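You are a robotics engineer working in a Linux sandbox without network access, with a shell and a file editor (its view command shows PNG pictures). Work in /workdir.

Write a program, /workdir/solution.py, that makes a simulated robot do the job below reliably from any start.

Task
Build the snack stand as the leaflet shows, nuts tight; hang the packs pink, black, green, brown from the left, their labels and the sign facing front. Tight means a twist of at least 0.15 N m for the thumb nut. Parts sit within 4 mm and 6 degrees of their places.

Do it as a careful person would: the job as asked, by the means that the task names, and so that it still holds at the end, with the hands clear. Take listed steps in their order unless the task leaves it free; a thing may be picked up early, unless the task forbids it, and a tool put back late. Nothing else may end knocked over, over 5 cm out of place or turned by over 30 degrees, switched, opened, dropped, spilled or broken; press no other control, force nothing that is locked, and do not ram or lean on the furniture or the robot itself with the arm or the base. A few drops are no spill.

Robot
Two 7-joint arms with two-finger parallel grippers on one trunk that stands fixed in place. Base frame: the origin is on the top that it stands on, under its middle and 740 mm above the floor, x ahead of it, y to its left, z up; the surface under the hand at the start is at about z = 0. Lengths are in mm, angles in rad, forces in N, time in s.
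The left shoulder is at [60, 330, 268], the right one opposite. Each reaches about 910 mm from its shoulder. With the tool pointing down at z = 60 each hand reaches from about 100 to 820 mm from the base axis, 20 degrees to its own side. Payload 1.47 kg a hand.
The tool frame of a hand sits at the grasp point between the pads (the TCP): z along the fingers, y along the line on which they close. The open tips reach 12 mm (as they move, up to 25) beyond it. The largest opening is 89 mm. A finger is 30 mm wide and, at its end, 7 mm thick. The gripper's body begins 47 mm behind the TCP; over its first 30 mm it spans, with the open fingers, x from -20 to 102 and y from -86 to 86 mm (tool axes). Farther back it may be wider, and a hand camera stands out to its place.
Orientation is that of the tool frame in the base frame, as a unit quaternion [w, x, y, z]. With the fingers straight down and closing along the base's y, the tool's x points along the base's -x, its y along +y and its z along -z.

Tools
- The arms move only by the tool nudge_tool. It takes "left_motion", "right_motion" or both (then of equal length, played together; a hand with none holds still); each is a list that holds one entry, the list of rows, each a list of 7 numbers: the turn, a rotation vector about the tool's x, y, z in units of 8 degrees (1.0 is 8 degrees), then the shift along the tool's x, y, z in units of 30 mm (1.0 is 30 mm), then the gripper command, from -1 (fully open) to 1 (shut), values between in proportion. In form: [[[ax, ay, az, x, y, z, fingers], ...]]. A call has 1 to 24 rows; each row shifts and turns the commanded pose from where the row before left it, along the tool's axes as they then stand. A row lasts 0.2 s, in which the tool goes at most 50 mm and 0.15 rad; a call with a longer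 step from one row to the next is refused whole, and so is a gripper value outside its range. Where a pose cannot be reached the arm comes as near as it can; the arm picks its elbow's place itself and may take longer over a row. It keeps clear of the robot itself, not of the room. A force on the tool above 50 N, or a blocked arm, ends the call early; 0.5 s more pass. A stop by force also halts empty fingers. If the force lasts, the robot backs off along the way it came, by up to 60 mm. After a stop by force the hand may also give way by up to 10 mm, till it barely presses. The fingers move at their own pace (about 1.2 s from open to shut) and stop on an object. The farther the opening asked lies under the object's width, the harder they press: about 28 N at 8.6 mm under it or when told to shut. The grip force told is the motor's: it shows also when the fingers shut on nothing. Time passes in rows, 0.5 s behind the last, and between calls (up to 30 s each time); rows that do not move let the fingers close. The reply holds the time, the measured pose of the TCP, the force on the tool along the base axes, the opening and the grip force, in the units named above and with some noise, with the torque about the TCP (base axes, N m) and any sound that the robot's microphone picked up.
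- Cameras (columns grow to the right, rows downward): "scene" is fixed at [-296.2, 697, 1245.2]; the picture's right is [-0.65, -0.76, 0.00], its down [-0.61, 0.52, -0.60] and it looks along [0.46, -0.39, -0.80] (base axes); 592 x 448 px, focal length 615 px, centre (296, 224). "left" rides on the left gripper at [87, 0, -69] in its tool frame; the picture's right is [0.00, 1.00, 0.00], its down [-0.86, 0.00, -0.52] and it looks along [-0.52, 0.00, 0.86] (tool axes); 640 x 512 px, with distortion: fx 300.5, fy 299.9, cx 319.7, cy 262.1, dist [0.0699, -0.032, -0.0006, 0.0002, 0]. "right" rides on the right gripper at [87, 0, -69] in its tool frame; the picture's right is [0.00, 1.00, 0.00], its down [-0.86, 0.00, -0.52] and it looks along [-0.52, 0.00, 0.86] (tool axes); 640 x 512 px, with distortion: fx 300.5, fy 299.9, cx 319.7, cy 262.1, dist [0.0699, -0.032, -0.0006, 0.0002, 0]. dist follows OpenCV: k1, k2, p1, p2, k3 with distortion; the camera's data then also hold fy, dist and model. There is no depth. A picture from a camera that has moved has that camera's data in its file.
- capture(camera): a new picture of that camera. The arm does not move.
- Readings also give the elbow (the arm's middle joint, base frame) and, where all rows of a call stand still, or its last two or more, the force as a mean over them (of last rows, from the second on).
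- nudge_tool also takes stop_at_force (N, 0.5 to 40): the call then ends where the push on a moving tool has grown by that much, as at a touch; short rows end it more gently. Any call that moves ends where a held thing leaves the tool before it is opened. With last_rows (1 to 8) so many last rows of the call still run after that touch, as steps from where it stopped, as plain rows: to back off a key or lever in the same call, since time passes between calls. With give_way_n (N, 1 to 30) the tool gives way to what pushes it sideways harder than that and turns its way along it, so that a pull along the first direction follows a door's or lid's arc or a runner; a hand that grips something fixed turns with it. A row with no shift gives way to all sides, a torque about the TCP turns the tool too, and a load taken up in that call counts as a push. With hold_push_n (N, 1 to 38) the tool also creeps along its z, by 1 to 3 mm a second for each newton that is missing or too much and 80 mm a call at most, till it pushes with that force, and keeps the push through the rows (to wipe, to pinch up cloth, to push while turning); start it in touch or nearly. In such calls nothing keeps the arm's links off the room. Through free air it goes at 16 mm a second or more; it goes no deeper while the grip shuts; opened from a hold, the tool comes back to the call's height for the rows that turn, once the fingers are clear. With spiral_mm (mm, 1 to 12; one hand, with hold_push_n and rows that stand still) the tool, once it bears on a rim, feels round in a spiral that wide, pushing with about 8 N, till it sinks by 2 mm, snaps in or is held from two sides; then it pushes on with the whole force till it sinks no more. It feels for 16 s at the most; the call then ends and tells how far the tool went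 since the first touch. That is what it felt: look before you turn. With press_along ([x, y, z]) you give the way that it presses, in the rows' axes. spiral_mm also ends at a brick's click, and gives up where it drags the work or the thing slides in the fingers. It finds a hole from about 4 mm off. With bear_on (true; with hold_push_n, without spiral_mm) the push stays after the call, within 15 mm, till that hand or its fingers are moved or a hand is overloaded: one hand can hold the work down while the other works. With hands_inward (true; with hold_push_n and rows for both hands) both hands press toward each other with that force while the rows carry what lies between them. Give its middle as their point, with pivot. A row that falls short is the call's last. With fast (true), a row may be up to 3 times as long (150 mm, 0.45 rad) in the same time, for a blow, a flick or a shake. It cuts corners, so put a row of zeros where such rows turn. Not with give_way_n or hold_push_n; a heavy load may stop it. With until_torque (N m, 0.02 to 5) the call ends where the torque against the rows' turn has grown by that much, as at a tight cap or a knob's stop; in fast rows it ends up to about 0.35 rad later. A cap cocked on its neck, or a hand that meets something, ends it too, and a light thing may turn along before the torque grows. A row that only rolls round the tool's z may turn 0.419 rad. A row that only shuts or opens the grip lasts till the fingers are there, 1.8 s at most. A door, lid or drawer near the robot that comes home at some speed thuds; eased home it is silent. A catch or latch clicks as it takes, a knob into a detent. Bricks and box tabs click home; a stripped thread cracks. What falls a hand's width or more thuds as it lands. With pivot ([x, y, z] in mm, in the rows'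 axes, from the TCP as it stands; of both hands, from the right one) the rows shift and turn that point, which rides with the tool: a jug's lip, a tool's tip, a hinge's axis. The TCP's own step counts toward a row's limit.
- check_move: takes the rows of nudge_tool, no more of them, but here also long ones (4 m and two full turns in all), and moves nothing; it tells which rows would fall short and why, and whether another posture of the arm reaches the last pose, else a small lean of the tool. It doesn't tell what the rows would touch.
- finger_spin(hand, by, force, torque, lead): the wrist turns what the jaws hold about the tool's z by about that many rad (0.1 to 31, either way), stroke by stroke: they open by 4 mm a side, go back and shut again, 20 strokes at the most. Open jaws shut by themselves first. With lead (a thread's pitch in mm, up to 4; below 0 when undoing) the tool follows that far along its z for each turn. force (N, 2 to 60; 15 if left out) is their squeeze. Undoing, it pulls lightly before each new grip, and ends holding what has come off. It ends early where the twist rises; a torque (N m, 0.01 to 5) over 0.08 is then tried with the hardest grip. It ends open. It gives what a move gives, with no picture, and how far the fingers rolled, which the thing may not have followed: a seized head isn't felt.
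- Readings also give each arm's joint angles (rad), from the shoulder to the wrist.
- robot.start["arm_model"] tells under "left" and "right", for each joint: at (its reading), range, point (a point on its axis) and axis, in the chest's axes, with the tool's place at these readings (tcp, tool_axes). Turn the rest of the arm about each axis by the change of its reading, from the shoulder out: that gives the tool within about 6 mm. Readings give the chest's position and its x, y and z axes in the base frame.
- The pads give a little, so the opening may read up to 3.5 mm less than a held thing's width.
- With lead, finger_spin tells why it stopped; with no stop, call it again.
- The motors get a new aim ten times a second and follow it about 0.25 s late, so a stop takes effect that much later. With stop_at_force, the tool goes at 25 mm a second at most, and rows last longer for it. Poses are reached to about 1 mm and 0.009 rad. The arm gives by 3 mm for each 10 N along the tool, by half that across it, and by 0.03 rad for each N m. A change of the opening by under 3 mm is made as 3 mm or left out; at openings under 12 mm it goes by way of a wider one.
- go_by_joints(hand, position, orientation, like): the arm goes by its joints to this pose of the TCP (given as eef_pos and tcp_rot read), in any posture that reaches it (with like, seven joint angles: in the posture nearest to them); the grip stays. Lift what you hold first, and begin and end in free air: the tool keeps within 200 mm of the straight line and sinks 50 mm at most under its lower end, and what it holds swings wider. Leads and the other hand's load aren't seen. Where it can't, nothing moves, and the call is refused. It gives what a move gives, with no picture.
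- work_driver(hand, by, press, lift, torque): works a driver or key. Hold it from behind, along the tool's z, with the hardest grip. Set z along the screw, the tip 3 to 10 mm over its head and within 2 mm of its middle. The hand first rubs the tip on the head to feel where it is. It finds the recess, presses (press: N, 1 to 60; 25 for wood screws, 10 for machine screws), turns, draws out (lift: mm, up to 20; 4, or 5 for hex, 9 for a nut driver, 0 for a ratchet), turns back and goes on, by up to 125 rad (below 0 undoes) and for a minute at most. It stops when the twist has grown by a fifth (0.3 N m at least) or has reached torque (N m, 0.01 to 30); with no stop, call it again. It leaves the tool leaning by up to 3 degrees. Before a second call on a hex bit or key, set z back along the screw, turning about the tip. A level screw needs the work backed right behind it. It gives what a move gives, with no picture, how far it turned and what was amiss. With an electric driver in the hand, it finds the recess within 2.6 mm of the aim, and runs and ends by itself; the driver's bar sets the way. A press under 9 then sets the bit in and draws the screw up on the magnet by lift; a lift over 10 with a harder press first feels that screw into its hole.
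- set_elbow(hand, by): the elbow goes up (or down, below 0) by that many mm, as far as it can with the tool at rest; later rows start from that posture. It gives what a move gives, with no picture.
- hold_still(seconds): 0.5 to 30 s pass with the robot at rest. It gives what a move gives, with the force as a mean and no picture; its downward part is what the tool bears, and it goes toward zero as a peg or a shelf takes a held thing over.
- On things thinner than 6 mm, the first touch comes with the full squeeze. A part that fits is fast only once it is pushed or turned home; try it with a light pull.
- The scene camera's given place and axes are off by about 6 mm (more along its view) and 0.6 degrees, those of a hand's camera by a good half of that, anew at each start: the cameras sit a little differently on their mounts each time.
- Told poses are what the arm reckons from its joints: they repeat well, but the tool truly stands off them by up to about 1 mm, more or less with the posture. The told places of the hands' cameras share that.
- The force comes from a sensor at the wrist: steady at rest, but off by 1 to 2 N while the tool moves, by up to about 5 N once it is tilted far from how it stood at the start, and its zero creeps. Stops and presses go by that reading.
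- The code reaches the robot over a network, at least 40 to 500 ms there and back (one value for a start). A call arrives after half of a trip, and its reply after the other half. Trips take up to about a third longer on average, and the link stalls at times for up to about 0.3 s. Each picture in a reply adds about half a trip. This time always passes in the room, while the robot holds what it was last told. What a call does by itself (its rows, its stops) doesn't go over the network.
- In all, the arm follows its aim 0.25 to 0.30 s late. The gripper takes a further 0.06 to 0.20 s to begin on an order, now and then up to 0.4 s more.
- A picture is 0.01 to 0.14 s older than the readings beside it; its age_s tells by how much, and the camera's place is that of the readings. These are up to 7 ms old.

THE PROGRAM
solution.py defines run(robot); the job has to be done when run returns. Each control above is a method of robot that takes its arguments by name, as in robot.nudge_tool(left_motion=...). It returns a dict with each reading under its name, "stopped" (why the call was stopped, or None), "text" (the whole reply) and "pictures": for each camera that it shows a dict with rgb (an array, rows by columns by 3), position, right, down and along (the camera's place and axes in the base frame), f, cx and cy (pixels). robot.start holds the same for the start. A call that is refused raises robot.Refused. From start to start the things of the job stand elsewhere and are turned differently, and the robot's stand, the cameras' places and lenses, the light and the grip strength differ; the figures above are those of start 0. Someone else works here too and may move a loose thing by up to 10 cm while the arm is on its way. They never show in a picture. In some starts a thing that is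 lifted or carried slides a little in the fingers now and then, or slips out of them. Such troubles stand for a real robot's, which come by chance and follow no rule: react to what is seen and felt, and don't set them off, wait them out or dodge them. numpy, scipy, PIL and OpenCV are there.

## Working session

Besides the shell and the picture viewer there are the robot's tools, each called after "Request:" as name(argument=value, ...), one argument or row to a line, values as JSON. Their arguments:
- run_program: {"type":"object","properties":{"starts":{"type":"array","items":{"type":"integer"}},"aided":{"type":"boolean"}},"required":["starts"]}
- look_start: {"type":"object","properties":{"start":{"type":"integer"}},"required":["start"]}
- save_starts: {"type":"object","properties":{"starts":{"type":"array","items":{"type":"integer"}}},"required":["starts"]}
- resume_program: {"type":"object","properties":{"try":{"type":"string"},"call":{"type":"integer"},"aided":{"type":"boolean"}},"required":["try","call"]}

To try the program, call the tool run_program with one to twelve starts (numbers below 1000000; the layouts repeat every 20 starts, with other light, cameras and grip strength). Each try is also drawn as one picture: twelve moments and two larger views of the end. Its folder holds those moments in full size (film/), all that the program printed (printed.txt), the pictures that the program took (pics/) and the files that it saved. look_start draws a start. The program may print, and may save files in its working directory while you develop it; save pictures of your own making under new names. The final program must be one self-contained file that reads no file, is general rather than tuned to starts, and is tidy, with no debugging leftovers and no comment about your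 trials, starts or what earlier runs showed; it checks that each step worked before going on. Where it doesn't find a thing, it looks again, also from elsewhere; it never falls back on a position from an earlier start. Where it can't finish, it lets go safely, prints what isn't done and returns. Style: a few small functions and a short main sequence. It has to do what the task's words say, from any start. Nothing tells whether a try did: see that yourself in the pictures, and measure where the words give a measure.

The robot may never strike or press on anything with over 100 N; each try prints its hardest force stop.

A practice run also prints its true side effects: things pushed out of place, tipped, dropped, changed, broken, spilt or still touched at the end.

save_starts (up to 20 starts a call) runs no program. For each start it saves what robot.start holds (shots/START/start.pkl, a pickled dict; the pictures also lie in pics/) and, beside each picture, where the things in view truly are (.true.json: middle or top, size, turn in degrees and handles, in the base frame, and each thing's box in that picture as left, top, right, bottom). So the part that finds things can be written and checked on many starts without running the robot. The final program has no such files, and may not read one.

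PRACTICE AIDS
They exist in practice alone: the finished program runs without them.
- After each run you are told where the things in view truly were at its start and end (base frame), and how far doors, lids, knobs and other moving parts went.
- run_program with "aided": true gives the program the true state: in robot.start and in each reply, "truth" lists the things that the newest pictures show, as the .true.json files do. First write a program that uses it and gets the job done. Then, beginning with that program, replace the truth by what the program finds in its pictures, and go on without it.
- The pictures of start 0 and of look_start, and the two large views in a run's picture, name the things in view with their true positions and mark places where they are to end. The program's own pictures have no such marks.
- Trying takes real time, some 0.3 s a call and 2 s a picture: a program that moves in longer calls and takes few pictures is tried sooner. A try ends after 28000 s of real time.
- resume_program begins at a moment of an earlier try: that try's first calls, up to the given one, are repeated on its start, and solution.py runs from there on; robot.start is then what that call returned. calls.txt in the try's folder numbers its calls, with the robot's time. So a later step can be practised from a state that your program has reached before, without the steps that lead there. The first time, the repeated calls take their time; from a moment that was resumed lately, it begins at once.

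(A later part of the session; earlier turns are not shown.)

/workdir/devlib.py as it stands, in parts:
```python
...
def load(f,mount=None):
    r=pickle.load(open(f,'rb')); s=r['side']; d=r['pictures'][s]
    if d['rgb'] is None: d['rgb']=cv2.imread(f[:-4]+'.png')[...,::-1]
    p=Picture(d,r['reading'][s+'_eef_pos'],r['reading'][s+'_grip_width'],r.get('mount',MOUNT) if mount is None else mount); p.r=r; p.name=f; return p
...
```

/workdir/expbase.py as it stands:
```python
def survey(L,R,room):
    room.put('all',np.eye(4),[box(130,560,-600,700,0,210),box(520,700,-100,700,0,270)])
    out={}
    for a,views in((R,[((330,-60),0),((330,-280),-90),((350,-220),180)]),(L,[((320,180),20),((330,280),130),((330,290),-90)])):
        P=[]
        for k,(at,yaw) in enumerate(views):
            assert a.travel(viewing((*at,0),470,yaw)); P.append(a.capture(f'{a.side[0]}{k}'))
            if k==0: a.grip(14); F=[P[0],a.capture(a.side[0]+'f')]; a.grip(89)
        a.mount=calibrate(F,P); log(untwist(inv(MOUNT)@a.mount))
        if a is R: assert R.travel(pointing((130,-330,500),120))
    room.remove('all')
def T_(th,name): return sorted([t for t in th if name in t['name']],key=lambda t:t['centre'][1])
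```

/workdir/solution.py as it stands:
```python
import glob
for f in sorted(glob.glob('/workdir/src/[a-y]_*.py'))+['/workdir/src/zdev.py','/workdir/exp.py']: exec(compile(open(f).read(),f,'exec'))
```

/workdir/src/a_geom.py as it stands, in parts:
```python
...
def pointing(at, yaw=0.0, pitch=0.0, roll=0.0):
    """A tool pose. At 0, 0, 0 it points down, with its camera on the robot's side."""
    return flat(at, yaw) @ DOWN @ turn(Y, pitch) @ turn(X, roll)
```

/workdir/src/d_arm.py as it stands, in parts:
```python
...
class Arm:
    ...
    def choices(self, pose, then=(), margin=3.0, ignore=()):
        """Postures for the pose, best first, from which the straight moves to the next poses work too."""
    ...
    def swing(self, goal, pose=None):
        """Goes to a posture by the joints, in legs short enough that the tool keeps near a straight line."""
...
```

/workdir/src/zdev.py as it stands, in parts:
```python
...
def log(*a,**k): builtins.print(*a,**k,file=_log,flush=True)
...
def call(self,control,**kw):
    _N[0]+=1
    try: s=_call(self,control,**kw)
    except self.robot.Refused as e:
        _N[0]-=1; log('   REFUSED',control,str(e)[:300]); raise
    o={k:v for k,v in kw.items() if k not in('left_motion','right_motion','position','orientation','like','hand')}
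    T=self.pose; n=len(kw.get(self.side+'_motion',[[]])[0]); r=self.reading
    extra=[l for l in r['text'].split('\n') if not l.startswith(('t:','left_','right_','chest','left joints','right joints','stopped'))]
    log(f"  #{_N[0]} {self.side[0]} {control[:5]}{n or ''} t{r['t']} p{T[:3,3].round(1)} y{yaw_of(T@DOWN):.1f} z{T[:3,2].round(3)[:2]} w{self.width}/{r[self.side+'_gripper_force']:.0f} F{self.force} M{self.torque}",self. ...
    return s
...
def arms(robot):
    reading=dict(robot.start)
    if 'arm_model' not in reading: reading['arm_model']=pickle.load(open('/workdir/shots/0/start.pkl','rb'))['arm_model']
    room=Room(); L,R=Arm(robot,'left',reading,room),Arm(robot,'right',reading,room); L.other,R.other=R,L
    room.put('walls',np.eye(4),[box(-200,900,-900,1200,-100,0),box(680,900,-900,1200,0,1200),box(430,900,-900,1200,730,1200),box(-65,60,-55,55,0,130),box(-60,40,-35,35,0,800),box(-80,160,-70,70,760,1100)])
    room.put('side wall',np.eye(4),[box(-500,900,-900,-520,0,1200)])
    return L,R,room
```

Request:
run_program(
  starts=[100,101,102,103,104,105,107,108,109,111,114,117],
  aided=true,
)

```text
start 100: the program crashed; ended at 0 s after 0 calls; force stops 0; side effects: none; picture: runs/009_start100/film.png
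truly, at the start (base frame, mm): stand base middle [226.0, -6.0, 18.0], turned -98.0 degrees; post middle [417.0, 370.0, 101.0], turned -93.0 degrees; post middle [414.0, 306.0, 101.0], turned -93.0 degrees; notched rail middle [393.0, -31.0, 29.0], turned -95.0 degrees; stand sign middle [450.0, -36.0, 50.0], turned -95.0 degrees; hook middle [255.0, 378.0, 27.0], turned -93.0 degrees; pink wafer hang pack middle [325.0, -324.0, 77.0], turned -85.0 degrees; hook middle [340.0, 254.0, 30.0], turned -175.0 degrees; spiral biscuit hang pack middle [201.0, -335.0, 77.0], turned -85.0 degrees; hook middle [324.0, 371.0, 20.0], turned -159.0 degrees; green wafer hang pack middle [387.0, -319.0, 77.0], turned -85.0 degrees; hook middle [379.0, 285.0, 20.0], turned 2.0 degrees; chocolate wafer hang pack middle [264.0, -329.0, 77.0], turned -85.0 degrees; thumb nut middle [157.0, 397.0, 6.0], turned 179.0 degrees; thumb nut middle [230.0, 251.0, 6.0], turned -19.0 degrees; rail rest middle [414.0, -33.0, 13.0], turned -95.0 degrees
truly, at the end (base frame, mm): stand base middle [226.0, -6.0, 18.0], turned -98.0 degrees; post middle [417.0, 370.0, 101.0], turned -93.0 degrees; post middle [414.0, 306.0, 101.0], turned -93.0 degrees; notched rail middle [393.0, -31.0, 29.0], turned -95.0 degrees; stand sign middle [450.0, -36.0, 50.0], turned -95.0 degrees; hook middle [255.0, 378.0, 27.0], turned -93.0 degrees; pink wafer hang pack middle [325.0, -324.0, 77.0], turned -85.0 degrees; hook middle [340.0, 254.0, 30.0], turned -175.0 degrees; spiral biscuit hang pack middle [201.0, -335.0, 77.0], turned -85.0 degrees; hook middle [324.0, 371.0, 20.0], turned -159.0 degrees; green wafer hang pack middle [387.0, -319.0, 77.0], turned -85.0 degrees; hook middle [379.0, 285.0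, 20.0], turned 2.0 degrees; chocolate wafer hang pack middle [264.0, -329.0, 77.0], turned -85.0 degrees; thumb nut middle [157.0, 397.0, 6.0], turned 179.0 degrees; thumb nut middle [230.0, 251.0, 6.0], turned -19.0 degrees; rail rest middle [414.0, -33.0, 13.0], turned -95.0 degrees
Traceback (most recent call last):
  File "/workdir/exp.py", line 12, in run
    survey(L,R,room)
    ~~~~~~^^^^^^^^^^
  File "<string>", line 7, in survey
AssertionError

start 101: the program crashed; ended at 0 s after 0 calls; force stops 0; side effects: none; picture: runs/009_start101/film.png
truly, at the start (base frame, mm): stand base middle [234.0, -68.0, 18.0], turned -88.0 degrees; post middle [419.0, 322.0, 101.0], turned -86.0 degrees; post middle [423.0, 258.0, 101.0], turned -86.0 degrees; notched rail middle [356.0, -54.0, 29.0], turned 92.0 degrees; stand sign middle [431.0, -30.0, 50.0], turned -86.0 degrees; hook middle [256.0, 312.0, 27.0], turned -86.0 degrees; pink wafer hang pack middle [306.0, -396.0, 77.0], turned -100.0 degrees; hook middle [260.0, 248.0, 27.0], turned -86.0 degrees; spiral biscuit hang pack middle [184.0, -375.0, 77.0], turned -100.0 degrees; hook middle [366.0, 368.0, 30.0], turned 12.0 degrees; green wafer hang pack middle [367.0, -407.0, 77.0], turned -100.0 degrees; hook middle [394.0, 174.0, 16.0], turned 9.0 degrees; chocolate wafer hang pack middle [245.0, -386.0, 77.0], turned -100.0 degrees; thumb nut middle [192.0, 308.0, 10.0], turned -86.0 degrees; thumb nut middle [196.0, 244.0, 10.0], turned -86.0 degrees; rail rest middle [395.0, -33.0, 13.0], turned -86.0 degrees
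truly, at the end (base frame, mm): stand base middle [234.0, -68.0, 18.0], turned -88.0 degrees; post middle [419.0, 322.0, 101.0], turned -86.0 degrees; post middle [423.0, 258.0, 101.0], turned -86.0 degrees; notched rail middle [356.0, -54.0, 29.0], turned 92.0 degrees; stand sign middle [431.0, -30.0, 50.0], turned -86.0 degrees; hook middle [256.0, 312.0, 27.0], turned -86.0 degrees; pink wafer hang pack middle [306.0, -396.0, 77.0], turned -100.0 degrees; hook middle [260.0, 248.0, 27.0], turned -86.0 degrees; spiral biscuit hang pack middle [184.0, -375.0, 77.0], turned -100.0 degrees; hook middle [366.0, 368.0, 30.0], turned 12.0 degrees; green wafer hang pack middle [367.0, -407.0, 77.0], turned -100.0 degrees; hook middle [394.0, 174.0, 16.0], turned 9.0 degrees; chocolate wafer hang pack middle [245.0, -386.0, 77.0], turned -100.0 degrees; thumb nut middle [192.0, 308.0, 10.0], turned -86.0 degrees; thumb nut middle [196.0, 244.0, 10.0], turned -86.0 degrees; rail rest middle [395.0, -33.0, 13.0], turned -86.0 degrees
Traceback (most recent call last):
  File "/workdir/exp.py", line 12, in run
    survey(L,R,room)
    ~~~~~~^^^^^^^^^^
  File "<string>", line 7, in survey
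AssertionError

start 102: the program crashed; ended at 0 s after 0 calls; force stops 0; side effects: none; picture: runs/009_start102/film.png
truly, at the start (base frame, mm): stand base middle [281.0, -133.0, 18.0], turned -88.0 degrees; post middle [462.0, 207.0, 101.0], turned -90.0 degrees; post middle [462.0, 143.0, 101.0], turned -90.0 degrees; notched rail middle [414.0, -183.0, 29.0], turned -95.0 degrees; stand sign middle [472.0, -188.0, 50.0], turned -95.0 degrees; hook middle [415.0, 250.0, 16.0], turned -86.0 degrees; pink wafer hang pack middle [350.0, -496.0, 77.0], turned -88.0 degrees; hook middle [300.0, 143.0, 26.0], turned -90.0 degrees; spiral biscuit hang pack middle [226.0, -500.0, 77.0], turned -88.0 degrees; hook middle [375.0, 142.0, 26.0], turned -89.0 degrees; green wafer hang pack middle [412.0, -494.0, 77.0], turned -88.0 degrees; hook middle [502.0, 127.0, 16.0], turned 158.0 degrees; chocolate wafer hang pack middle [289.0, -498.0, 77.0], turned -88.0 degrees; thumb nut middle [294.0, 180.0, 10.0], turned -90.0 degrees; thumb nut middle [235.0, 143.0, 10.0], turned -90.0 degrees; pouch tray middle [319.0, -497.0, 9.0], turned -88.0 degrees
truly, at the end (base frame, mm): stand base middle [281.0, -133.0, 18.0], turned -88.0 degrees; post middle [462.0, 207.0, 101.0], turned -90.0 degrees; post middle [462.0, 143.0, 101.0], turned -90.0 degrees; notched rail middle [414.0, -183.0, 29.0], turned -95.0 degrees; stand sign middle [472.0, -188.0, 50.0], turned -95.0 degrees; hook middle [415.0, 250.0, 16.0], turned -86.0 degrees; pink wafer hang pack middle [350.0, -496.0, 77.0], turned -88.0 degrees; hook middle [300.0, 143.0, 26.0], turned -90.0 degrees; spiral biscuit hang pack middle [226.0, -500.0, 77.0], turned -88.0 degrees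; hook middle [375.0, 142.0, 26.0], turned -89.0 degrees; green wafer hang pack middle [412.0, -494.0, 77.0], turned -88.0 degrees; hook middle [502.0, 127.0, 16.0], turned 158.0 degrees; chocolate wafer hang pack middle [289.0, -498.0, 77.0], turned -88.0 degrees; thumb nut middle [294.0, 180.0, 10.0], turned -90.0 degrees; thumb nut middle [235.0, 143.0, 10.0], turned -90.0 degrees; pouch tray middle [319.0, -497.0, 9.0], turned -88.0 degrees
Traceback (most recent call last):
  File "/workdir/exp.py", line 12, in run
    survey(L,R,room)
    ~~~~~~^^^^^^^^^^
  File "<string>", line 7, in survey
AssertionError

start 103: the program crashed; ended at 0 s after 0 calls; force stops 0; side effects: none; picture: runs/009_start103/film.png
truly, at the start (base frame, mm): stand base middle [285.0, -51.0, 18.0], turned -88.0 degrees; post middle [465.0, 329.0, 101.0], turned -83.0 degrees; post middle [473.0, 265.0, 101.0], turned -83.0 degrees; notched rail middle [428.0, -34.0, 29.0], turned -89.0 degrees; stand sign middle [485.0, -33.0, 50.0], turned -89.0 degrees; hook middle [202.0, 369.0, 9.0], turned 160.0 degrees; pink wafer hang pack middle [342.0, -372.0, 77.0], turned -77.0 degrees; hook middle [311.0, 246.0, 27.0], turned -83.0 degrees; spiral biscuit hang pack middle [221.0, -400.0, 77.0], turned -77.0 degrees; hook middle [378.0, 318.0, 26.0], turned -83.0 degrees; green wafer hang pack middle [403.0, -358.0, 77.0], turned -77.0 degrees; hook middle [386.0, 255.0, 26.0], turned -83.0 degrees; chocolate wafer hang pack middle [282.0, -386.0, 77.0], turned -77.0 degrees; thumb nut middle [240.0, 301.0, 10.0], turned -83.0 degrees; thumb nut middle [247.0, 238.0, 10.0], turned -83.0 degrees; pouch tray middle [312.0, -379.0, 9.0], turned -77.0 degrees
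truly, at the end (base frame, mm): stand base middle [285.0, -51.0, 18.0], turned -88.0 degrees; post middle [465.0, 329.0, 101.0], turned -83.0 degrees; post middle [473.0, 265.0, 101.0], turned -83.0 degrees; notched rail middle [428.0, -34.0, 29.0], turned -89.0 degrees; stand sign middle [485.0, -33.0, 50.0], turned -89.0 degrees; hook middle [202.0, 369.0, 9.0], turned 160.0 degrees; pink wafer hang pack middle [342.0, -372.0, 77.0], turned -77.0 degrees; hook middle [311.0, 246.0, 27.0], turned -83.0 degrees; spiral biscuit hang pack middle [221.0, -400.0, 77.0], turned -77.0 degrees; hook middle [378.0, 318.0, 26.0], turned -83.0 degrees; green wafer hang pack middle [403.0, -358.0, 77.0], turned -77.0 degrees; hook middle [386.0, 255.0, 26.0], turned -83.0 degrees; chocolate wafer hang pack middle [282.0, -386.0, 77.0], turned -77.0 degrees; thumb nut middle [240.0, 301.0, 10.0], turned -83.0 degrees; thumb nut middle [247.0, 238.0, 10.0], turned -83.0 degrees; pouch tray middle [312.0, -379.0, 9.0], turned -77.0 degrees
Traceback (most recent call last):
  File "/workdir/exp.py", line 12, in run
    survey(L,R,room)
    ~~~~~~^^^^^^^^^^
  File "<string>", line 7, in survey
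AssertionError

start 104: the program crashed; ended at 0 s after 0 calls; force stops 0; side effects: none; picture: runs/009_start104/film.png
truly, at the start (base frame, mm): stand base middle [281.0, -69.0, 18.0], turned -97.0 degrees; post middle [475.0, 305.0, 101.0], turned -93.0 degrees; post middle [472.0, 241.0, 101.0], turned -93.0 degrees; notched rail middle [427.0, -83.0, 29.0], turned -90.0 degrees; stand sign middle [485.0, -83.0, 50.0], turned -90.0 degrees; hook middle [394.0, 334.0, 24.0], turned -38.0 degrees; pink wafer hang pack middle [376.0, -386.0, 77.0], turned -89.0 degrees; hook middle [355.0, 175.0, 9.0], turned 11.0 degrees; spiral biscuit hang pack middle [251.0, -388.0, 77.0], turned -89.0 degrees; hook middle [257.0, 275.0, 20.0], turned -93.0 degrees; green wafer hang pack middle [438.0, -386.0, 77.0], turned -89.0 degrees; hook middle [384.0, 246.0, 26.0], turned -93.0 degrees; chocolate wafer hang pack middle [314.0, -387.0, 77.0], turned -89.0 degrees; thumb nut middle [239.0, 318.0, 10.0], turned 54.0 degrees; thumb nut middle [249.0, 222.0, 10.0], turned 161.0 degrees; pouch tray middle [345.0, -387.0, 9.0], turned -89.0 degrees
truly, at the end (base frame, mm): stand base middle [281.0, -69.0, 18.0], turned -97.0 degrees; post middle [475.0, 305.0, 101.0], turned -93.0 degrees; post middle [472.0, 241.0, 101.0], turned -93.0 degrees; notched rail middle [427.0, -83.0, 29.0], turned -90.0 degrees; stand sign middle [485.0, -83.0, 50.0], turned -90.0 degrees; hook middle [394.0, 334.0, 24.0], turned -38.0 degrees; pink wafer hang pack middle [376.0, -386.0, 77.0], turned -89.0 degrees; hook middle [355.0, 175.0, 9.0], turned 11.0 degrees; spiral biscuit hang pack middle [251.0, -388.0, 77.0], turned -89.0 degrees; hook middle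 [257.0, 275.0, 20.0], turned -93.0 degrees; green wafer hang pack middle [438.0, -386.0, 77.0], turned -89.0 degrees; hook middle [384.0, 246.0, 26.0], turned -93.0 degrees; chocolate wafer hang pack middle [314.0, -387.0, 77.0], turned -89.0 degrees; thumb nut middle [239.0, 318.0, 10.0], turned 54.0 degrees; thumb nut middle [249.0, 222.0, 10.0], turned 161.0 degrees; pouch tray middle [345.0, -387.0, 9.0], turned -89.0 degrees
Traceback (most recent call last):
  File "/workdir/exp.py", line 12, in run
    survey(L,R,room)
    ~~~~~~^^^^^^^^^^
  File "<string>", line 7, in survey
AssertionError

start 105: the program crashed; ended at 94 s after 67 calls; force stops 0; side effects: none; picture: runs/009_start105/film.png
truly, at the start (base frame, mm): stand base middle [228.0, 23.0, 18.0], turned -88.0 degrees; post middle [412.0, 357.0, 101.0], turned -90.0 degrees; post middle [412.0, 293.0, 101.0], turned -90.0 degrees; notched rail middle [362.0, -35.0, 29.0], turned -85.0 degrees; stand sign middle [419.0, -30.0, 50.0], turned -85.0 degrees; hook middle [256.0, 380.0, 9.0], turned 112.0 degrees; pink wafer hang pack middle [335.0, -338.0, 77.0], turned -85.0 degrees; hook middle [250.0, 293.0, 27.0], turned -90.0 degrees; spiral biscuit hang pack middle [211.0, -348.0, 77.0], turned -85.0 degrees; hook middle [325.0, 408.0, 30.0], turned -39.0 degrees; green wafer hang pack middle [397.0, -332.0, 77.0], turned -85.0 degrees; hook middle [325.0, 293.0, 26.0], turned -90.0 degrees; chocolate wafer hang pack middle [274.0, -343.0, 77.0], turned -85.0 degrees; thumb nut middle [185.0, 357.0, 10.0], turned -90.0 degrees; thumb nut middle [185.0, 293.0, 10.0], turned -90.0 degrees; pouch tray middle [304.0, -340.0, 9.0], turned -85.0 degrees
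truly, at the end (base frame, mm): stand base middle [228.0, 23.0, 18.0], turned -88.0 degrees; post middle [412.0, 357.0, 101.0], turned -90.0 degrees; post middle [412.0, 293.0, 101.0], turned -90.0 degrees; notched rail middle [362.0, -35.0, 29.0], turned -85.0 degrees; stand sign middle [419.0, -30.0, 50.0], turned -85.0 degrees; hook middle [256.0, 380.0, 9.0], turned 112.0 degrees; pink wafer hang pack middle [335.0, -338.0, 77.0], turned -85.0 degrees; hook middle [250.0, 293.0, 27.0], turned -90.0 degrees; spiral biscuit hang pack middle [211.0, -348.0, 77.0], turned -85.0 degrees; hook middle [325.0, 408.0, 30.0], turned -39.0 degrees; green wafer hang pack middle [397.0, -332.0, 77.0], turned -85.0 degrees; hook middle [325.0, 293.0, 26.0], turned -90.0 degrees; chocolate wafer hang pack middle [274.0, -343.0, 77.0], turned -85.0 degrees; thumb nut middle [185.0, 357.0, 10.0], turned -90.0 degrees; thumb nut middle [185.0, 293.0, 10.0], turned -90.0 degrees; rail rest middle [383.0, -33.0, 13.0], turned -85.0 degrees
Traceback (most recent call last):
  File "/workdir/exp.py", line 31, in run
    assert L.travel(pointing((130,330,500),-120))
           ~~~~~~~~^^^^^^^^^^^^^^^^^^^^^^^^^^^^^^
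AssertionError

start 107: the program crashed; ended at 0 s after 0 calls; force stops 0; side effects: none; picture: runs/009_start107/film.png
truly, at the start (base frame, mm): stand base middle [242.0, -12.0, 18.0], turned -94.0 degrees; post middle [413.0, 357.0, 101.0], turned -90.0 degrees; post middle [413.0, 293.0, 101.0], turned -90.0 degrees; notched rail middle [374.0, -22.0, 29.0], turned -89.0 degrees; stand sign middle [432.0, -21.0, 50.0], turned -89.0 degrees; hook middle [250.0, 357.0, 27.0], turned -90.0 degrees; pink wafer hang pack middle [334.0, -351.0, 77.0], turned -95.0 degrees; hook middle [312.0, 263.0, 20.0], turned -65.0 degrees; spiral biscuit hang pack middle [210.0, -341.0, 77.0], turned -95.0 degrees; hook middle [325.0, 357.0, 26.0], turned -90.0 degrees; green wafer hang pack middle [395.0, -356.0, 77.0], turned -95.0 degrees; hook middle [432.0, 245.0, 16.0], turned -58.0 degrees; chocolate wafer hang pack middle [272.0, -346.0, 77.0], turned -95.0 degrees; thumb nut middle [182.0, 389.0, 10.0], turned -13.0 degrees; thumb nut middle [179.0, 249.0, 8.0], turned 59.0 degrees; pouch tray middle [303.0, -349.0, 9.0], turned -95.0 degrees
truly, at the end (base frame, mm): stand base middle [242.0, -12.0, 18.0], turned -94.0 degrees; post middle [413.0, 357.0, 101.0], turned -90.0 degrees; post middle [413.0, 293.0, 101.0], turned -90.0 degrees; notched rail middle [374.0, -22.0, 29.0], turned -89.0 degrees; stand sign middle [432.0, -21.0, 50.0], turned -89.0 degrees; hook middle [250.0, 357.0, 27.0], turned -90.0 degrees; pink wafer hang pack middle [334.0, -351.0, 77.0], turned -95.0 degrees; hook middle [312.0, 263.0, 20.0], turned -65.0 degrees; spiral biscuit hang pack middle [210.0, -341.0, 77.0], turned -95.0 degrees; hook middle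 [325.0, 357.0, 26.0], turned -90.0 degrees; green wafer hang pack middle [395.0, -356.0, 77.0], turned -95.0 degrees; hook middle [432.0, 245.0, 16.0], turned -58.0 degrees; chocolate wafer hang pack middle [272.0, -346.0, 77.0], turned -95.0 degrees; thumb nut middle [182.0, 389.0, 10.0], turned -13.0 degrees; thumb nut middle [179.0, 249.0, 8.0], turned 59.0 degrees; pouch tray middle [303.0, -349.0, 9.0], turned -95.0 degrees
Traceback (most recent call last):
  File "/workdir/exp.py", line 12, in run
    survey(L,R,room)
    ~~~~~~^^^^^^^^^^
  File "<string>", line 7, in survey
AssertionError

start 108: the program crashed; ended at 0 s after 0 calls; force stops 0; side effects: none; picture: runs/009_start108/film.png
truly, at the start (base frame, mm): stand base middle [243.0, -131.0, 18.0], turned -92.0 degrees; post middle [409.0, 238.0, 101.0], turned -86.0 degrees; post middle [414.0, 174.0, 101.0], turned -86.0 degrees; notched rail middle [365.0, -114.0, 29.0], turned -90.0 degrees; stand sign middle [423.0, -114.0, 50.0], turned -90.0 degrees; hook middle [296.0, 249.0, 20.0], turned 154.0 degrees; pink wafer hang pack middle [329.0, -435.0, 77.0], turned -87.0 degrees; hook middle [251.0, 162.0, 27.0], turned -86.0 degrees; spiral biscuit hang pack middle [205.0, -441.0, 77.0], turned -87.0 degrees; hook middle [363.0, 275.0, 20.0], turned -174.0 degrees; green wafer hang pack middle [391.0, -431.0, 77.0], turned -87.0 degrees; hook middle [326.0, 168.0, 26.0], turned -86.0 degrees; chocolate wafer hang pack middle [268.0, -438.0, 77.0], turned -87.0 degrees; thumb nut middle [178.0, 236.0, 10.0], turned -108.0 degrees; thumb nut middle [187.0, 157.0, 10.0], turned -86.0 degrees; rail rest middle [387.0, -114.0, 13.0], turned -90.0 degrees
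truly, at the end (base frame, mm): stand base middle [243.0, -131.0, 18.0], turned -92.0 degrees; post middle [409.0, 238.0, 101.0], turned -86.0 degrees; post middle [414.0, 174.0, 101.0], turned -86.0 degrees; notched rail middle [365.0, -114.0, 29.0], turned -90.0 degrees; stand sign middle [423.0, -114.0, 50.0], turned -90.0 degrees; hook middle [296.0, 249.0, 20.0], turned 154.0 degrees; pink wafer hang pack middle [329.0, -435.0, 77.0], turned -87.0 degrees; hook middle [251.0, 162.0, 27.0], turned -86.0 degrees; spiral biscuit hang pack middle [205.0, -441.0, 77.0], turned -87.0 degrees; hook middle [363.0, 275.0, 20.0], turned -174.0 degrees; green wafer hang pack middle [391.0, -431.0, 77.0], turned -87.0 degrees; hook middle [326.0, 168.0, 26.0], turned -86.0 degrees; chocolate wafer hang pack middle [268.0, -438.0, 77.0], turned -87.0 degrees; thumb nut middle [178.0, 236.0, 10.0], turned -108.0 degrees; thumb nut middle [187.0, 157.0, 10.0], turned -86.0 degrees; rail rest middle [387.0, -114.0, 13.0], turned -90.0 degrees
Traceback (most recent call last):
  File "/workdir/exp.py", line 12, in run
    survey(L,R,room)
    ~~~~~~^^^^^^^^^^
  File "<string>", line 7, in survey
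AssertionError

start 109: the program crashed; ended at 0 s after 0 calls; force stops 0; side effects: none; picture: runs/009_start109/film.png
truly, at the start (base frame, mm): stand base middle [244.0, -26.0, 18.0], turned -91.0 degrees; post middle [442.0, 338.0, 101.0], turned -96.0 degrees; post middle [435.0, 274.0, 101.0], turned -96.0 degrees; notched rail middle [372.0, -6.0, 29.0], turned -88.0 degrees; stand sign middle [429.0, -4.0, 50.0], turned -88.0 degrees; hook middle [281.0, 358.0, 20.0], turned 28.0 degrees; pink wafer hang pack middle [330.0, -363.0, 77.0], turned -99.0 degrees; hook middle [273.0, 291.0, 27.0], turned -96.0 degrees; spiral biscuit hang pack middle [207.0, -344.0, 77.0], turned -99.0 degrees; hook middle [401.0, 317.0, 13.0], turned -109.0 degrees; green wafer hang pack middle [391.0, -373.0, 77.0], turned -99.0 degrees; hook middle [348.0, 283.0, 26.0], turned -98.0 degrees; chocolate wafer hang pack middle [269.0, -353.0, 77.0], turned -99.0 degrees; thumb nut middle [190.0, 392.0, 8.0], turned 120.0 degrees; thumb nut middle [226.0, 254.0, 8.0], turned 44.0 degrees; pouch tray middle [300.0, -358.0, 9.0], turned -99.0 degrees
truly, at the end (base frame, mm): stand base middle [244.0, -26.0, 18.0], turned -91.0 degrees; post middle [442.0, 338.0, 101.0], turned -96.0 degrees; post middle [435.0, 274.0, 101.0], turned -96.0 degrees; notched rail middle [372.0, -6.0, 29.0], turned -88.0 degrees; stand sign middle [429.0, -4.0, 50.0], turned -88.0 degrees; hook middle [281.0, 358.0, 20.0], turned 28.0 degrees; pink wafer hang pack middle [330.0, -363.0, 77.0], turned -99.0 degrees; hook middle [273.0, 291.0, 27.0], turned -96.0 degrees; spiral biscuit hang pack middle [207.0, -344.0, 77.0], turned -99.0 degrees; hook middle [401.0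, 317.0, 13.0], turned -109.0 degrees; green wafer hang pack middle [391.0, -373.0, 77.0], turned -99.0 degrees; hook middle [348.0, 283.0, 26.0], turned -98.0 degrees; chocolate wafer hang pack middle [269.0, -353.0, 77.0], turned -99.0 degrees; thumb nut middle [190.0, 392.0, 8.0], turned 120.0 degrees; thumb nut middle [226.0, 254.0, 8.0], turned 44.0 degrees; pouch tray middle [300.0, -358.0, 9.0], turned -99.0 degrees
Traceback (most recent call last):
  File "/workdir/exp.py", line 12, in run
    survey(L,R,room)
    ~~~~~~^^^^^^^^^^
  File "<string>", line 7, in survey
AssertionError

start 111: the program crashed; ended at 0 s after 0 calls; force stops 0; side effects: none; picture: runs/009_start111/film.png
truly, at the start (base frame, mm): stand base middle [221.0, -70.0, 18.0], turned -91.0 degrees; post middle [411.0, 298.0, 101.0], turned -86.0 degrees; post middle [415.0, 235.0, 101.0], turned -86.0 degrees; notched rail middle [354.0, -80.0, 29.0], turned -89.0 degrees; stand sign middle [412.0, -80.0, 50.0], turned -89.0 degrees; hook middle [251.0, 263.0, 20.0], turned 167.0 degrees; pink wafer hang pack middle [333.0, -395.0, 77.0], turned -98.0 degrees; hook middle [284.0, 186.0, 16.0], turned -101.0 degrees; spiral biscuit hang pack middle [210.0, -377.0, 77.0], turned -98.0 degrees; hook middle [323.0, 293.0, 26.0], turned -86.0 degrees; green wafer hang pack middle [395.0, -403.0, 77.0], turned -98.0 degrees; hook middle [397.0, 363.0, 30.0], turned 2.0 degrees; chocolate wafer hang pack middle [272.0, -386.0, 77.0], turned -98.0 degrees; thumb nut middle [184.0, 283.0, 10.0], turned -86.0 degrees; rail rest middle [376.0, -80.0, 13.0], turned -89.0 degrees; parts board middle [301.0, 259.0, 15.0], turned -86.0 degrees
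truly, at the end (base frame, mm): stand base middle [221.0, -70.0, 18.0], turned -91.0 degrees; post middle [411.0, 298.0, 101.0], turned -86.0 degrees; post middle [415.0, 235.0, 101.0], turned -86.0 degrees; notched rail middle [354.0, -80.0, 29.0], turned -89.0 degrees; stand sign middle [412.0, -80.0, 50.0], turned -89.0 degrees; hook middle [251.0, 263.0, 20.0], turned 167.0 degrees; pink wafer hang pack middle [333.0, -395.0, 77.0], turned -98.0 degrees; hook middle [284.0, 186.0, 16.0], turned -101.0 degrees; spiral biscuit hang pack middle [210.0, -377.0, 77.0], turned -98.0 degrees; hook middle [323.0, 293.0, 26.0], turned -86.0 degrees; green wafer hang pack middle [395.0, -403.0, 77.0], turned -98.0 degrees; hook middle [397.0, 363.0, 30.0], turned 2.0 degrees; chocolate wafer hang pack middle [272.0, -386.0, 77.0], turned -98.0 degrees; thumb nut middle [184.0, 283.0, 10.0], turned -86.0 degrees; rail rest middle [376.0, -80.0, 13.0], turned -89.0 degrees; parts board middle [301.0, 259.0, 15.0], turned -86.0 degrees
Traceback (most recent call last):
  File "/workdir/exp.py", line 12, in run
    survey(L,R,room)
    ~~~~~~^^^^^^^^^^
  File "<string>", line 7, in survey
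AssertionError

start 114: the program crashed; ended at 0 s after 0 calls; force stops 0; side effects: none; picture: runs/009_start114/film.png
truly, at the start (base frame, mm): stand base middle [249.0, -86.0, 18.0], turned 93.0 degrees; post middle [413.0, 307.0, 101.0], turned -90.0 degrees; post middle [413.0, 243.0, 101.0], turned -90.0 degrees; notched rail middle [374.0, -31.0, 29.0], turned -92.0 degrees; stand sign middle [431.0, -33.0, 50.0], turned -92.0 degrees; hook middle [241.0, 336.0, 20.0], turned 128.0 degrees; pink wafer hang pack middle [308.0, -419.0, 77.0], turned -104.0 degrees; hook middle [269.0, 201.0, 16.0], turned -91.0 degrees; spiral biscuit hang pack middle [188.0, -388.0, 77.0], turned -104.0 degrees; hook middle [312.0, 367.0, 9.0], turned -165.0 degrees; green wafer hang pack middle [368.0, -435.0, 77.0], turned -104.0 degrees; hook middle [325.0, 243.0, 26.0], turned -90.0 degrees; chocolate wafer hang pack middle [249.0, -404.0, 77.0], turned -104.0 degrees; thumb nut middle [185.0, 307.0, 10.0], turned -90.0 degrees; thumb nut middle [185.0, 243.0, 10.0], turned -90.0 degrees; pouch tray middle [278.0, -411.0, 9.0], turned -104.0 degrees
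truly, at the end (base frame, mm): stand base middle [249.0, -86.0, 18.0], turned 93.0 degrees; post middle [413.0, 307.0, 101.0], turned -90.0 degrees; post middle [413.0, 243.0, 101.0], turned -90.0 degrees; notched rail middle [374.0, -31.0, 29.0], turned -92.0 degrees; stand sign middle [431.0, -33.0, 50.0], turned -92.0 degrees; hook middle [241.0, 336.0, 20.0], turned 128.0 degrees; pink wafer hang pack middle [308.0, -419.0, 77.0], turned -104.0 degrees; hook middle [269.0, 201.0, 16.0], turned -91.0 degrees; spiral biscuit hang pack middle [188.0, -388.0, 77.0], turned -104.0 degrees; hook middle [312.0, 367.0, 9.0], turned -165.0 degrees; green wafer hang pack middle [368.0, -435.0, 77.0], turned -104.0 degrees; hook middle [325.0, 243.0, 26.0], turned -90.0 degrees; chocolate wafer hang pack middle [249.0, -404.0, 77.0], turned -104.0 degrees; thumb nut middle [185.0, 307.0, 10.0], turned -90.0 degrees; thumb nut middle [185.0, 243.0, 10.0], turned -90.0 degrees; pouch tray middle [278.0, -411.0, 9.0], turned -104.0 degrees
Traceback (most recent call last):
  File "/workdir/exp.py", line 12, in run
    survey(L,R,room)
    ~~~~~~^^^^^^^^^^
  File "<string>", line 7, in survey
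AssertionError

start 117: the program crashed; ended at 0 s after 0 calls; force stops 0; side effects: none; picture: runs/009_start117/film.png
truly, at the start (base frame, mm): stand base middle [274.0, -76.0, 18.0], turned -94.0 degrees; post middle [465.0, 300.0, 101.0], turned -91.0 degrees; post middle [464.0, 236.0, 101.0], turned -91.0 degrees; notched rail middle [401.0, -92.0, 29.0], turned 86.0 degrees; stand sign middle [488.0, -58.0, 50.0], turned -91.0 degrees; hook middle [407.0, 215.0, 23.0], turned 178.0 degrees; pink wafer hang pack middle [364.0, -394.0, 77.0], turned -97.0 degrees; hook middle [301.0, 239.0, 27.0], turned -91.0 degrees; spiral biscuit hang pack middle [241.0, -380.0, 77.0], turned -97.0 degrees; hook middle [377.0, 302.0, 26.0], turned -91.0 degrees; green wafer hang pack middle [425.0, -402.0, 77.0], turned -97.0 degrees; hook middle [484.0, 341.0, 16.0], turned 86.0 degrees; chocolate wafer hang pack middle [303.0, -387.0, 77.0], turned -97.0 degrees; thumb nut middle [209.0, 293.0, 8.0], turned 19.0 degrees; thumb nut middle [237.0, 240.0, 10.0], turned -91.0 degrees; rail rest middle [452.0, -57.0, 13.0], turned -91.0 degrees
truly, at the end (base frame, mm): stand base middle [274.0, -76.0, 18.0], turned -94.0 degrees; post middle [465.0, 300.0, 101.0], turned -91.0 degrees; post middle [464.0, 236.0, 101.0], turned -91.0 degrees; notched rail middle [401.0, -92.0, 29.0], turned 86.0 degrees; stand sign middle [488.0, -58.0, 50.0], turned -91.0 degrees; hook middle [407.0, 215.0, 23.0], turned 178.0 degrees; pink wafer hang pack middle [364.0, -394.0, 77.0], turned -97.0 degrees; hook middle [301.0, 239.0, 27.0], turned -91.0 degrees; spiral biscuit hang pack middle [241.0, -380.0, 77.0], turned -97.0 degrees; hook middle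 [377.0, 302.0, 26.0], turned -91.0 degrees; green wafer hang pack middle [425.0, -402.0, 77.0], turned -97.0 degrees; hook middle [484.0, 341.0, 16.0], turned 86.0 degrees; chocolate wafer hang pack middle [303.0, -387.0, 77.0], turned -97.0 degrees; thumb nut middle [209.0, 293.0, 8.0], turned 19.0 degrees; thumb nut middle [237.0, 240.0, 10.0], turned -91.0 degrees; rail rest middle [452.0, -57.0, 13.0], turned -91.0 degrees
Traceback (most recent call last):
  File "/workdir/exp.py", line 12, in run
    survey(L,R,room)
    ~~~~~~^^^^^^^^^^
  File "<string>", line 7, in survey
AssertionError
```

```bash
cd /workdir; grep -h -E "few|REFUSED|^\[" runs/009*/log.txt | cut -c1-200
```

```text
[ 2.78  0.79 -0.49  0.16  0.21  0.2 ]
[ 0.68 -0.36  4.31 -0.21  0.12  0.13]
   REFUSED go_by_joints it found no way there; nothing moved
   REFUSED go_by_joints it found no way there; nothing moved
   REFUSED go_by_joints it found no way there; nothing moved
   REFUSED go_by_joints it found no way there; nothing moved
   REFUSED go_by_joints it found no way there; nothing moved
   REFUSED go_by_joints it found no way there; nothing moved
   REFUSED go_by_joints it found no way there; nothing moved
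   REFUSED go_by_joints it found no way there; nothing moved
   REFUSED go_by_joints it found no way there; nothing moved
   REFUSED go_by_joints it found no way there; nothing moved
few views nut0 [180]
   REFUSED go_by_joints it found no way there; nothing moved
   REFUSED go_by_joints it found no way there; nothing moved
   REFUSED go_by_joints it found no way there; nothing moved
   REFUSED go_by_joints it found no way there; nothing moved
   REFUSED go_by_joints it found no way there; nothing moved
few views nut1 [180]
   REFUSED go_by_joints it found no way there; nothing moved
   REFUSED go_by_joints it found no way there; nothing moved
   REFUSED go_by_joints it found no way there; nothing moved
   REFUSED go_by_joints it found no way there; nothing moved
   REFUSED go_by_joints it found no way there; nothing moved
```

```bash
cd /workdir; grep -n -E "go_by|REFUSED|few" runs/009_start105/log.txt | sed -e 's/w[0-9.]*\/[0-9]* F.*M\[[^]]*\]//' | uniq -c -f1 | cut -c1-170 | sed -n 8,60p; python3 - <<'EOF'
import pickle,numpy as np
for s in range(0,20,2):
    r=pickle.load(open(f'/workdir/shots/{s}/start.pkl','rb'))
    print(s,r['left_eef_pos'],r['right_eef_pos'],r['chest position'],r['chest axes'][0])
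print(r['arm_model']['left']['range'])
EOF
```

```text
      1 22:  #20 l go_by t34.3 p[424.1 324.7 307.7] y0.2 z[ 0.15 -0.  ]  [-0.8 -0.7  0.6  2.3  0.5  1.3  2.8]   
      1 24:  #22 l go_by t37.3 p[412.1 313.1 307.6] y-90.1 z[ 0.   -0.15]  [-0.  -0.4 -0.   2.2  0.2  1.3  1.5]   
      1 26:  #24 l go_by t39.6 p[249.7 293.7 180.7] y-90.0 z[ 0.   -0.15]  [ 0.  -1.1 -0.   3.   0.2  1.3  1.5]   
      1 28:  #26 l go_by t44.2 p[249.8 292.2 180.6] y90.0 z[-0.    0.16]  [ 0.3 -1.   0.   2.9 -0.1  1.3 -1.2]   
      1 30:  #28 l go_by t48.8 p[324.7 293.7 179.8] y-90.1 z[ 0.   -0.16]  [ 0.  -0.7 -0.   2.8  0.2  1.1  1.5]   
      1 32:  #30 l go_by t53.3 p[324.9 292.4 179.3] y89.8 z[0.   0.15]  [ 0.2 -0.6  0.   2.8 -0.2  1.1 -1.2]   
      1 34:  #32 l go_by t57.5 p[255.7 381.1 162.7] y-89.8 z[-0.   -0.16]  [-0.4 -0.9 -0.   2.9  0.1  1.2  1.1]   
      1 36:  #34 l go_by t62.0 p[256.  379.1 162.7] y90.2 z[-0.    0.16]  [-0.1 -1.   0.   3.  -0.1  1.2 -1.6]   
      1 38:  #36 l go_by t66.6 p[324.8 408.7 183.6] y-90.2 z[-0.   -0.15]  [-0.4 -0.6 -0.   2.7  0.2  1.1  1.1]   
      1 40:  #38 l go_by t71.2 p[324.9 407.1 183.4] y89.8 z[0.   0.15]  [-0.2 -0.7  0.   2.8 -0.2  1.  -1.7]   
      1 42:  #40 l go_by t74.9 p[186.2 293.3 163.6] y179.9 z[-0.15 -0.  ]  [ 0.2 -1.2 -0.   3.   0.   1.5  0.2]   
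      4 44:   REFUSED go_by_joints it found no way there; nothing moved
      1 48:  #42 l go_by t79.3 p[186.5 293.7 494. ] y179.9 z[-0.15 -0.  ]  [ 0.2 -0.8 -0.   1.8  0.   2.2  0.2]   
      1 49:  #43 l go_by t81.2 p[282.8 162.  605.2] y-148.2 z[ 0.56 -0.52]  [ 0.  -1.   0.1  2.   0.6  1.4  0.7]   
      6 50:   REFUSED go_by_joints it found no way there; nothing moved
      1 56:few views nut0 [180]
      1 57:  #44 l go_by t85.5 p[185.7 357.5 162.9] y180.0 z[-0.16 -0.  ]  [-0.2 -1.2  0.   3.  -0.   1.5 -0.2]   
      5 59:   REFUSED go_by_joints it found no way there; nothing moved
      1 64:few views nut1 [180]
      1 65:  #46 l go_by t91.6 p[294.5 131.6 211.5] y-90.0 z[0.   0.11]  [ 0.7 -0.5  0.1  2.5 -0.1  1.2  2.3]   
      5 67:   REFUSED go_by_joints it found no way there; nothing moved
0 [441.9, 136.9, 258.2] [388.9, -250.8, 314.3] [-0.0, -0.1, 267.9] [1.0, 0.0004, 0.0]
2 [386.1, -63.2, 352.7] [343.3, -520.6, 351.4] [0.1, -0.2, 267.8] [1.0, 0.0004, 0.0]
4 [521.4, -16.1, 267.1] [439.9, -456.1, 260.0] [-0.0, 0.1, 268.0] [1.0, 0.0004, 0.0]
6 [386.7, 58.3, 305.8] [364.0, -285.2, 349.3] [-0.0, 0.0, 268.1] [1.0, 0.0004, 0.0]
8 [457.7, -67.7, 257.9] [329.4, -493.3, 256.1] [-0.1, -0.1, 267.9] [1.0, 0.0, 0.0]
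10 [377.3, 103.7, 300.2] [396.0, -239.1, 325.9] [0.1, 0.0, 268.0] [1.0, 0.0004, 0.0]
12 [376.5, 108.9, 335.5] [416.6, -270.5, 243.7] [-0.0, -0.0, 268.2] [1.0, 0.0, 0.0]
14 [507.7, -24.2, 257.3] [445.9, -422.0, 271.5] [-0.2, -0.1, 268.0] [1.0, 0.0004, 0.0]
16 [462.6, -17.8, 265.8] [445.9, -393.8, 306.3] [0.1, -0.0, 268.1] [1.0, 0.0, 0.0]
18 [512.3, -12.6, 262.8] [377.1, -549.6, 352.1] [0.0, 0.0, 268.0] [1.0, 0.0004, 0.0]
[[-3.05433, 3.05433], [-2.02458, 2.05949], [-3.05433, 3.05433], [-0.05236, 3.15905], [-3.05433, 3.05433], [-1.65806, 3.10669], [-3.05433, 3.05433]]
```

```bash
cd /workdir; python3 - <<'EOF'
import re
s=open('src/zdev.py').read()
s=s.replace("log('   REFUSED',control,str(e)[:300])","log('   REFUSED',control,np.round(kw.get('position',[]),0),np.round(kw.get('like',[]),2),str(e)[:300])")
open('src/zdev.py','w').write(s)
s=open('solution.py').read()
s+='''_run=run
def run(robot):
    try: _run(robot)
    except Exception as e:
        log(traceback.format_exc()); builtins.print('CRASH',repr(e)[:200])
'''
open('solution.py','w').write(s)
EOF
tail -3 runs/009_start105/calls.txt; tail -8 runs/009_start105/log.txt | cut -c1-200
cat > exp.py <<'EOF'
exec(open('/workdir/expbase.py').read())
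def run(robot):
    L,R,room=arms(robot)
    log(L.joints,R.joints)
    def tryit(P):
        C=L.choices(P); log('choices',len(C))
        for g in C[:3]:
            try: L.swing(g,P); return True
            except robot.Refused: pass
    for P in (pointing((130,330,500),-120),pointing((170,330,500),-120),pointing((200,330,450),-120),pointing((130,330,500),-120),pointing((130,330,500),-90),pointing((130,330,550),-120),pointing((130,330,500),180)):
        tryit(P)
EOF
```

```text
45 85.8 s capture
46 91.6 s go_by_joints
47 91.9 s capture
few views nut1 [180]
  #46 l go_by t91.6 p[294.5 131.6 211.5] y-90.0 z[0.   0.11] w88.8/0 F[-0.1  0.6  0.3] M[-0.1  0.   0. ] [ 0.7 -0.5  0.1  2.5 -0.1  1.2  2.3]   
  #47 picture endl_0
   REFUSED go_by_joints it found no way there; nothing moved
   REFUSED go_by_joints it found no way there; nothing moved
   REFUSED go_by_joints it found no way there; nothing moved
   REFUSED go_by_joints it found no way there; nothing moved
   REFUSED go_by_joints it found no way there; nothing moved
```

Request:
resume_program(
  try="009_start105",
  call=46,
  aided=true,
)

```text
start 105: the program ran to its end; ended at 98 s after 9 calls; force stops 0; side effects: none; picture: runs/010_start105/film.png
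truly, at the start (base frame, mm): stand base middle [228.0, 23.0, 18.0], turned -88.0 degrees; post middle [412.0, 357.0, 101.0], turned -90.0 degrees; post middle [412.0, 293.0, 101.0], turned -90.0 degrees; notched rail middle [362.0, -35.0, 29.0], turned -85.0 degrees; stand sign middle [419.0, -30.0, 50.0], turned -85.0 degrees; hook middle [256.0, 380.0, 9.0], turned 112.0 degrees; pink wafer hang pack middle [335.0, -338.0, 77.0], turned -85.0 degrees; hook middle [250.0, 293.0, 27.0], turned -90.0 degrees; spiral biscuit hang pack middle [211.0, -348.0, 77.0], turned -85.0 degrees; hook middle [325.0, 408.0, 30.0], turned -39.0 degrees; green wafer hang pack middle [397.0, -332.0, 77.0], turned -85.0 degrees; hook middle [325.0, 293.0, 26.0], turned -90.0 degrees; chocolate wafer hang pack middle [274.0, -343.0, 77.0], turned -85.0 degrees; thumb nut middle [185.0, 357.0, 10.0], turned -90.0 degrees; thumb nut middle [185.0, 293.0, 10.0], turned -90.0 degrees; pouch tray middle [304.0, -340.0, 9.0], turned -85.0 degrees
truly, at the end (base frame, mm): stand base middle [228.0, 23.0, 18.0], turned -88.0 degrees; post middle [412.0, 357.0, 101.0], turned -90.0 degrees; post middle [412.0, 293.0, 101.0], turned -90.0 degrees; notched rail middle [362.0, -35.0, 29.0], turned -85.0 degrees; stand sign middle [419.0, -30.0, 50.0], turned -85.0 degrees; hook middle [256.0, 380.0, 9.0], turned 112.0 degrees; pink wafer hang pack middle [335.0, -338.0, 77.0], turned -85.0 degrees; hook middle [250.0, 293.0, 27.0], turned -90.0 degrees; spiral biscuit hang pack middle [211.0, -348.0, 77.0], turned -85.0 degrees; hook middle [325.0, 408.0, 30.0], turned -39.0 degrees; green wafer hang pack middle [397.0, -332.0, 77.0], turned -85.0 degrees; hook middle [325.0, 293.0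, 26.0], turned -90.0 degrees; chocolate wafer hang pack middle [274.0, -343.0, 77.0], turned -85.0 degrees; thumb nut middle [185.0, 357.0, 10.0], turned -90.0 degrees; thumb nut middle [185.0, 293.0, 10.0], turned -90.0 degrees
```

```bash
cd /workdir; cat runs/010*/log.txt | sed -e 's/w[0-9.]*\/[0-9]* F.*M\[[^]]*\]//' | cut -c1-170
```

```text
[ 0.69 -0.48  0.06  2.53 -0.05  1.17  2.34] [ 0.02 -1.01 -0.    1.89  0.    2.26  1.06]
choices 10
   REFUSED go_by_joints [130. 330. 500.] [ 0.77 -1.04 -0.1   1.88 -0.11  2.3   1.69] it found no way there; nothing moved
   REFUSED go_by_joints [130. 330. 500.] [ 0.48 -1.02 -0.07  1.88 -0.07  2.28  1.45] it found no way there; nothing moved
   REFUSED go_by_joints [130. 330. 500.] [ 1.   -1.06 -0.12  1.87 -0.14  2.32  1.89] it found no way there; nothing moved
choices 9
  #1 l go_by t89.5 p[169.6 330.5 500. ] y-119.9 z[ 0. -0.]  [ 0.5 -0.9 -0.1  1.9 -0.1  2.2  1.4]   
choices 9
  #2 l go_by t90.9 p[200.7 330.4 450.2] y-119.9 z[-0. -0.]  [ 0.4 -1.  -0.1  2.1 -0.1  2.   1.4]   
choices 10
  #3 l go_by t92.2 p[129.8 329.8 499.9] y-119.9 z[ 0. -0.]  [ 0.5 -1.  -0.1  1.9 -0.1  2.3  1.5]   
choices 11
  #4 l go_by t93.8 p[130.  329.8 499.9] y-89.9 z[-0. -0.]  [-0.  -1.   0.   1.9  0.   2.3  1.6]   
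choices 9
  #5 l go_by t95.4 p[129.7 330.1 550.2] y-120.3 z[0. 0.]  [-0.  -0.9  0.   1.6  0.   2.4  1. ]   
choices 10
  #6 l go_by t97.6 p[130.  329.8 500. ] y-179.9 z[-0.  0.]  [ 0.  -1.   0.   1.9 -0.   2.3  0. ]   
```

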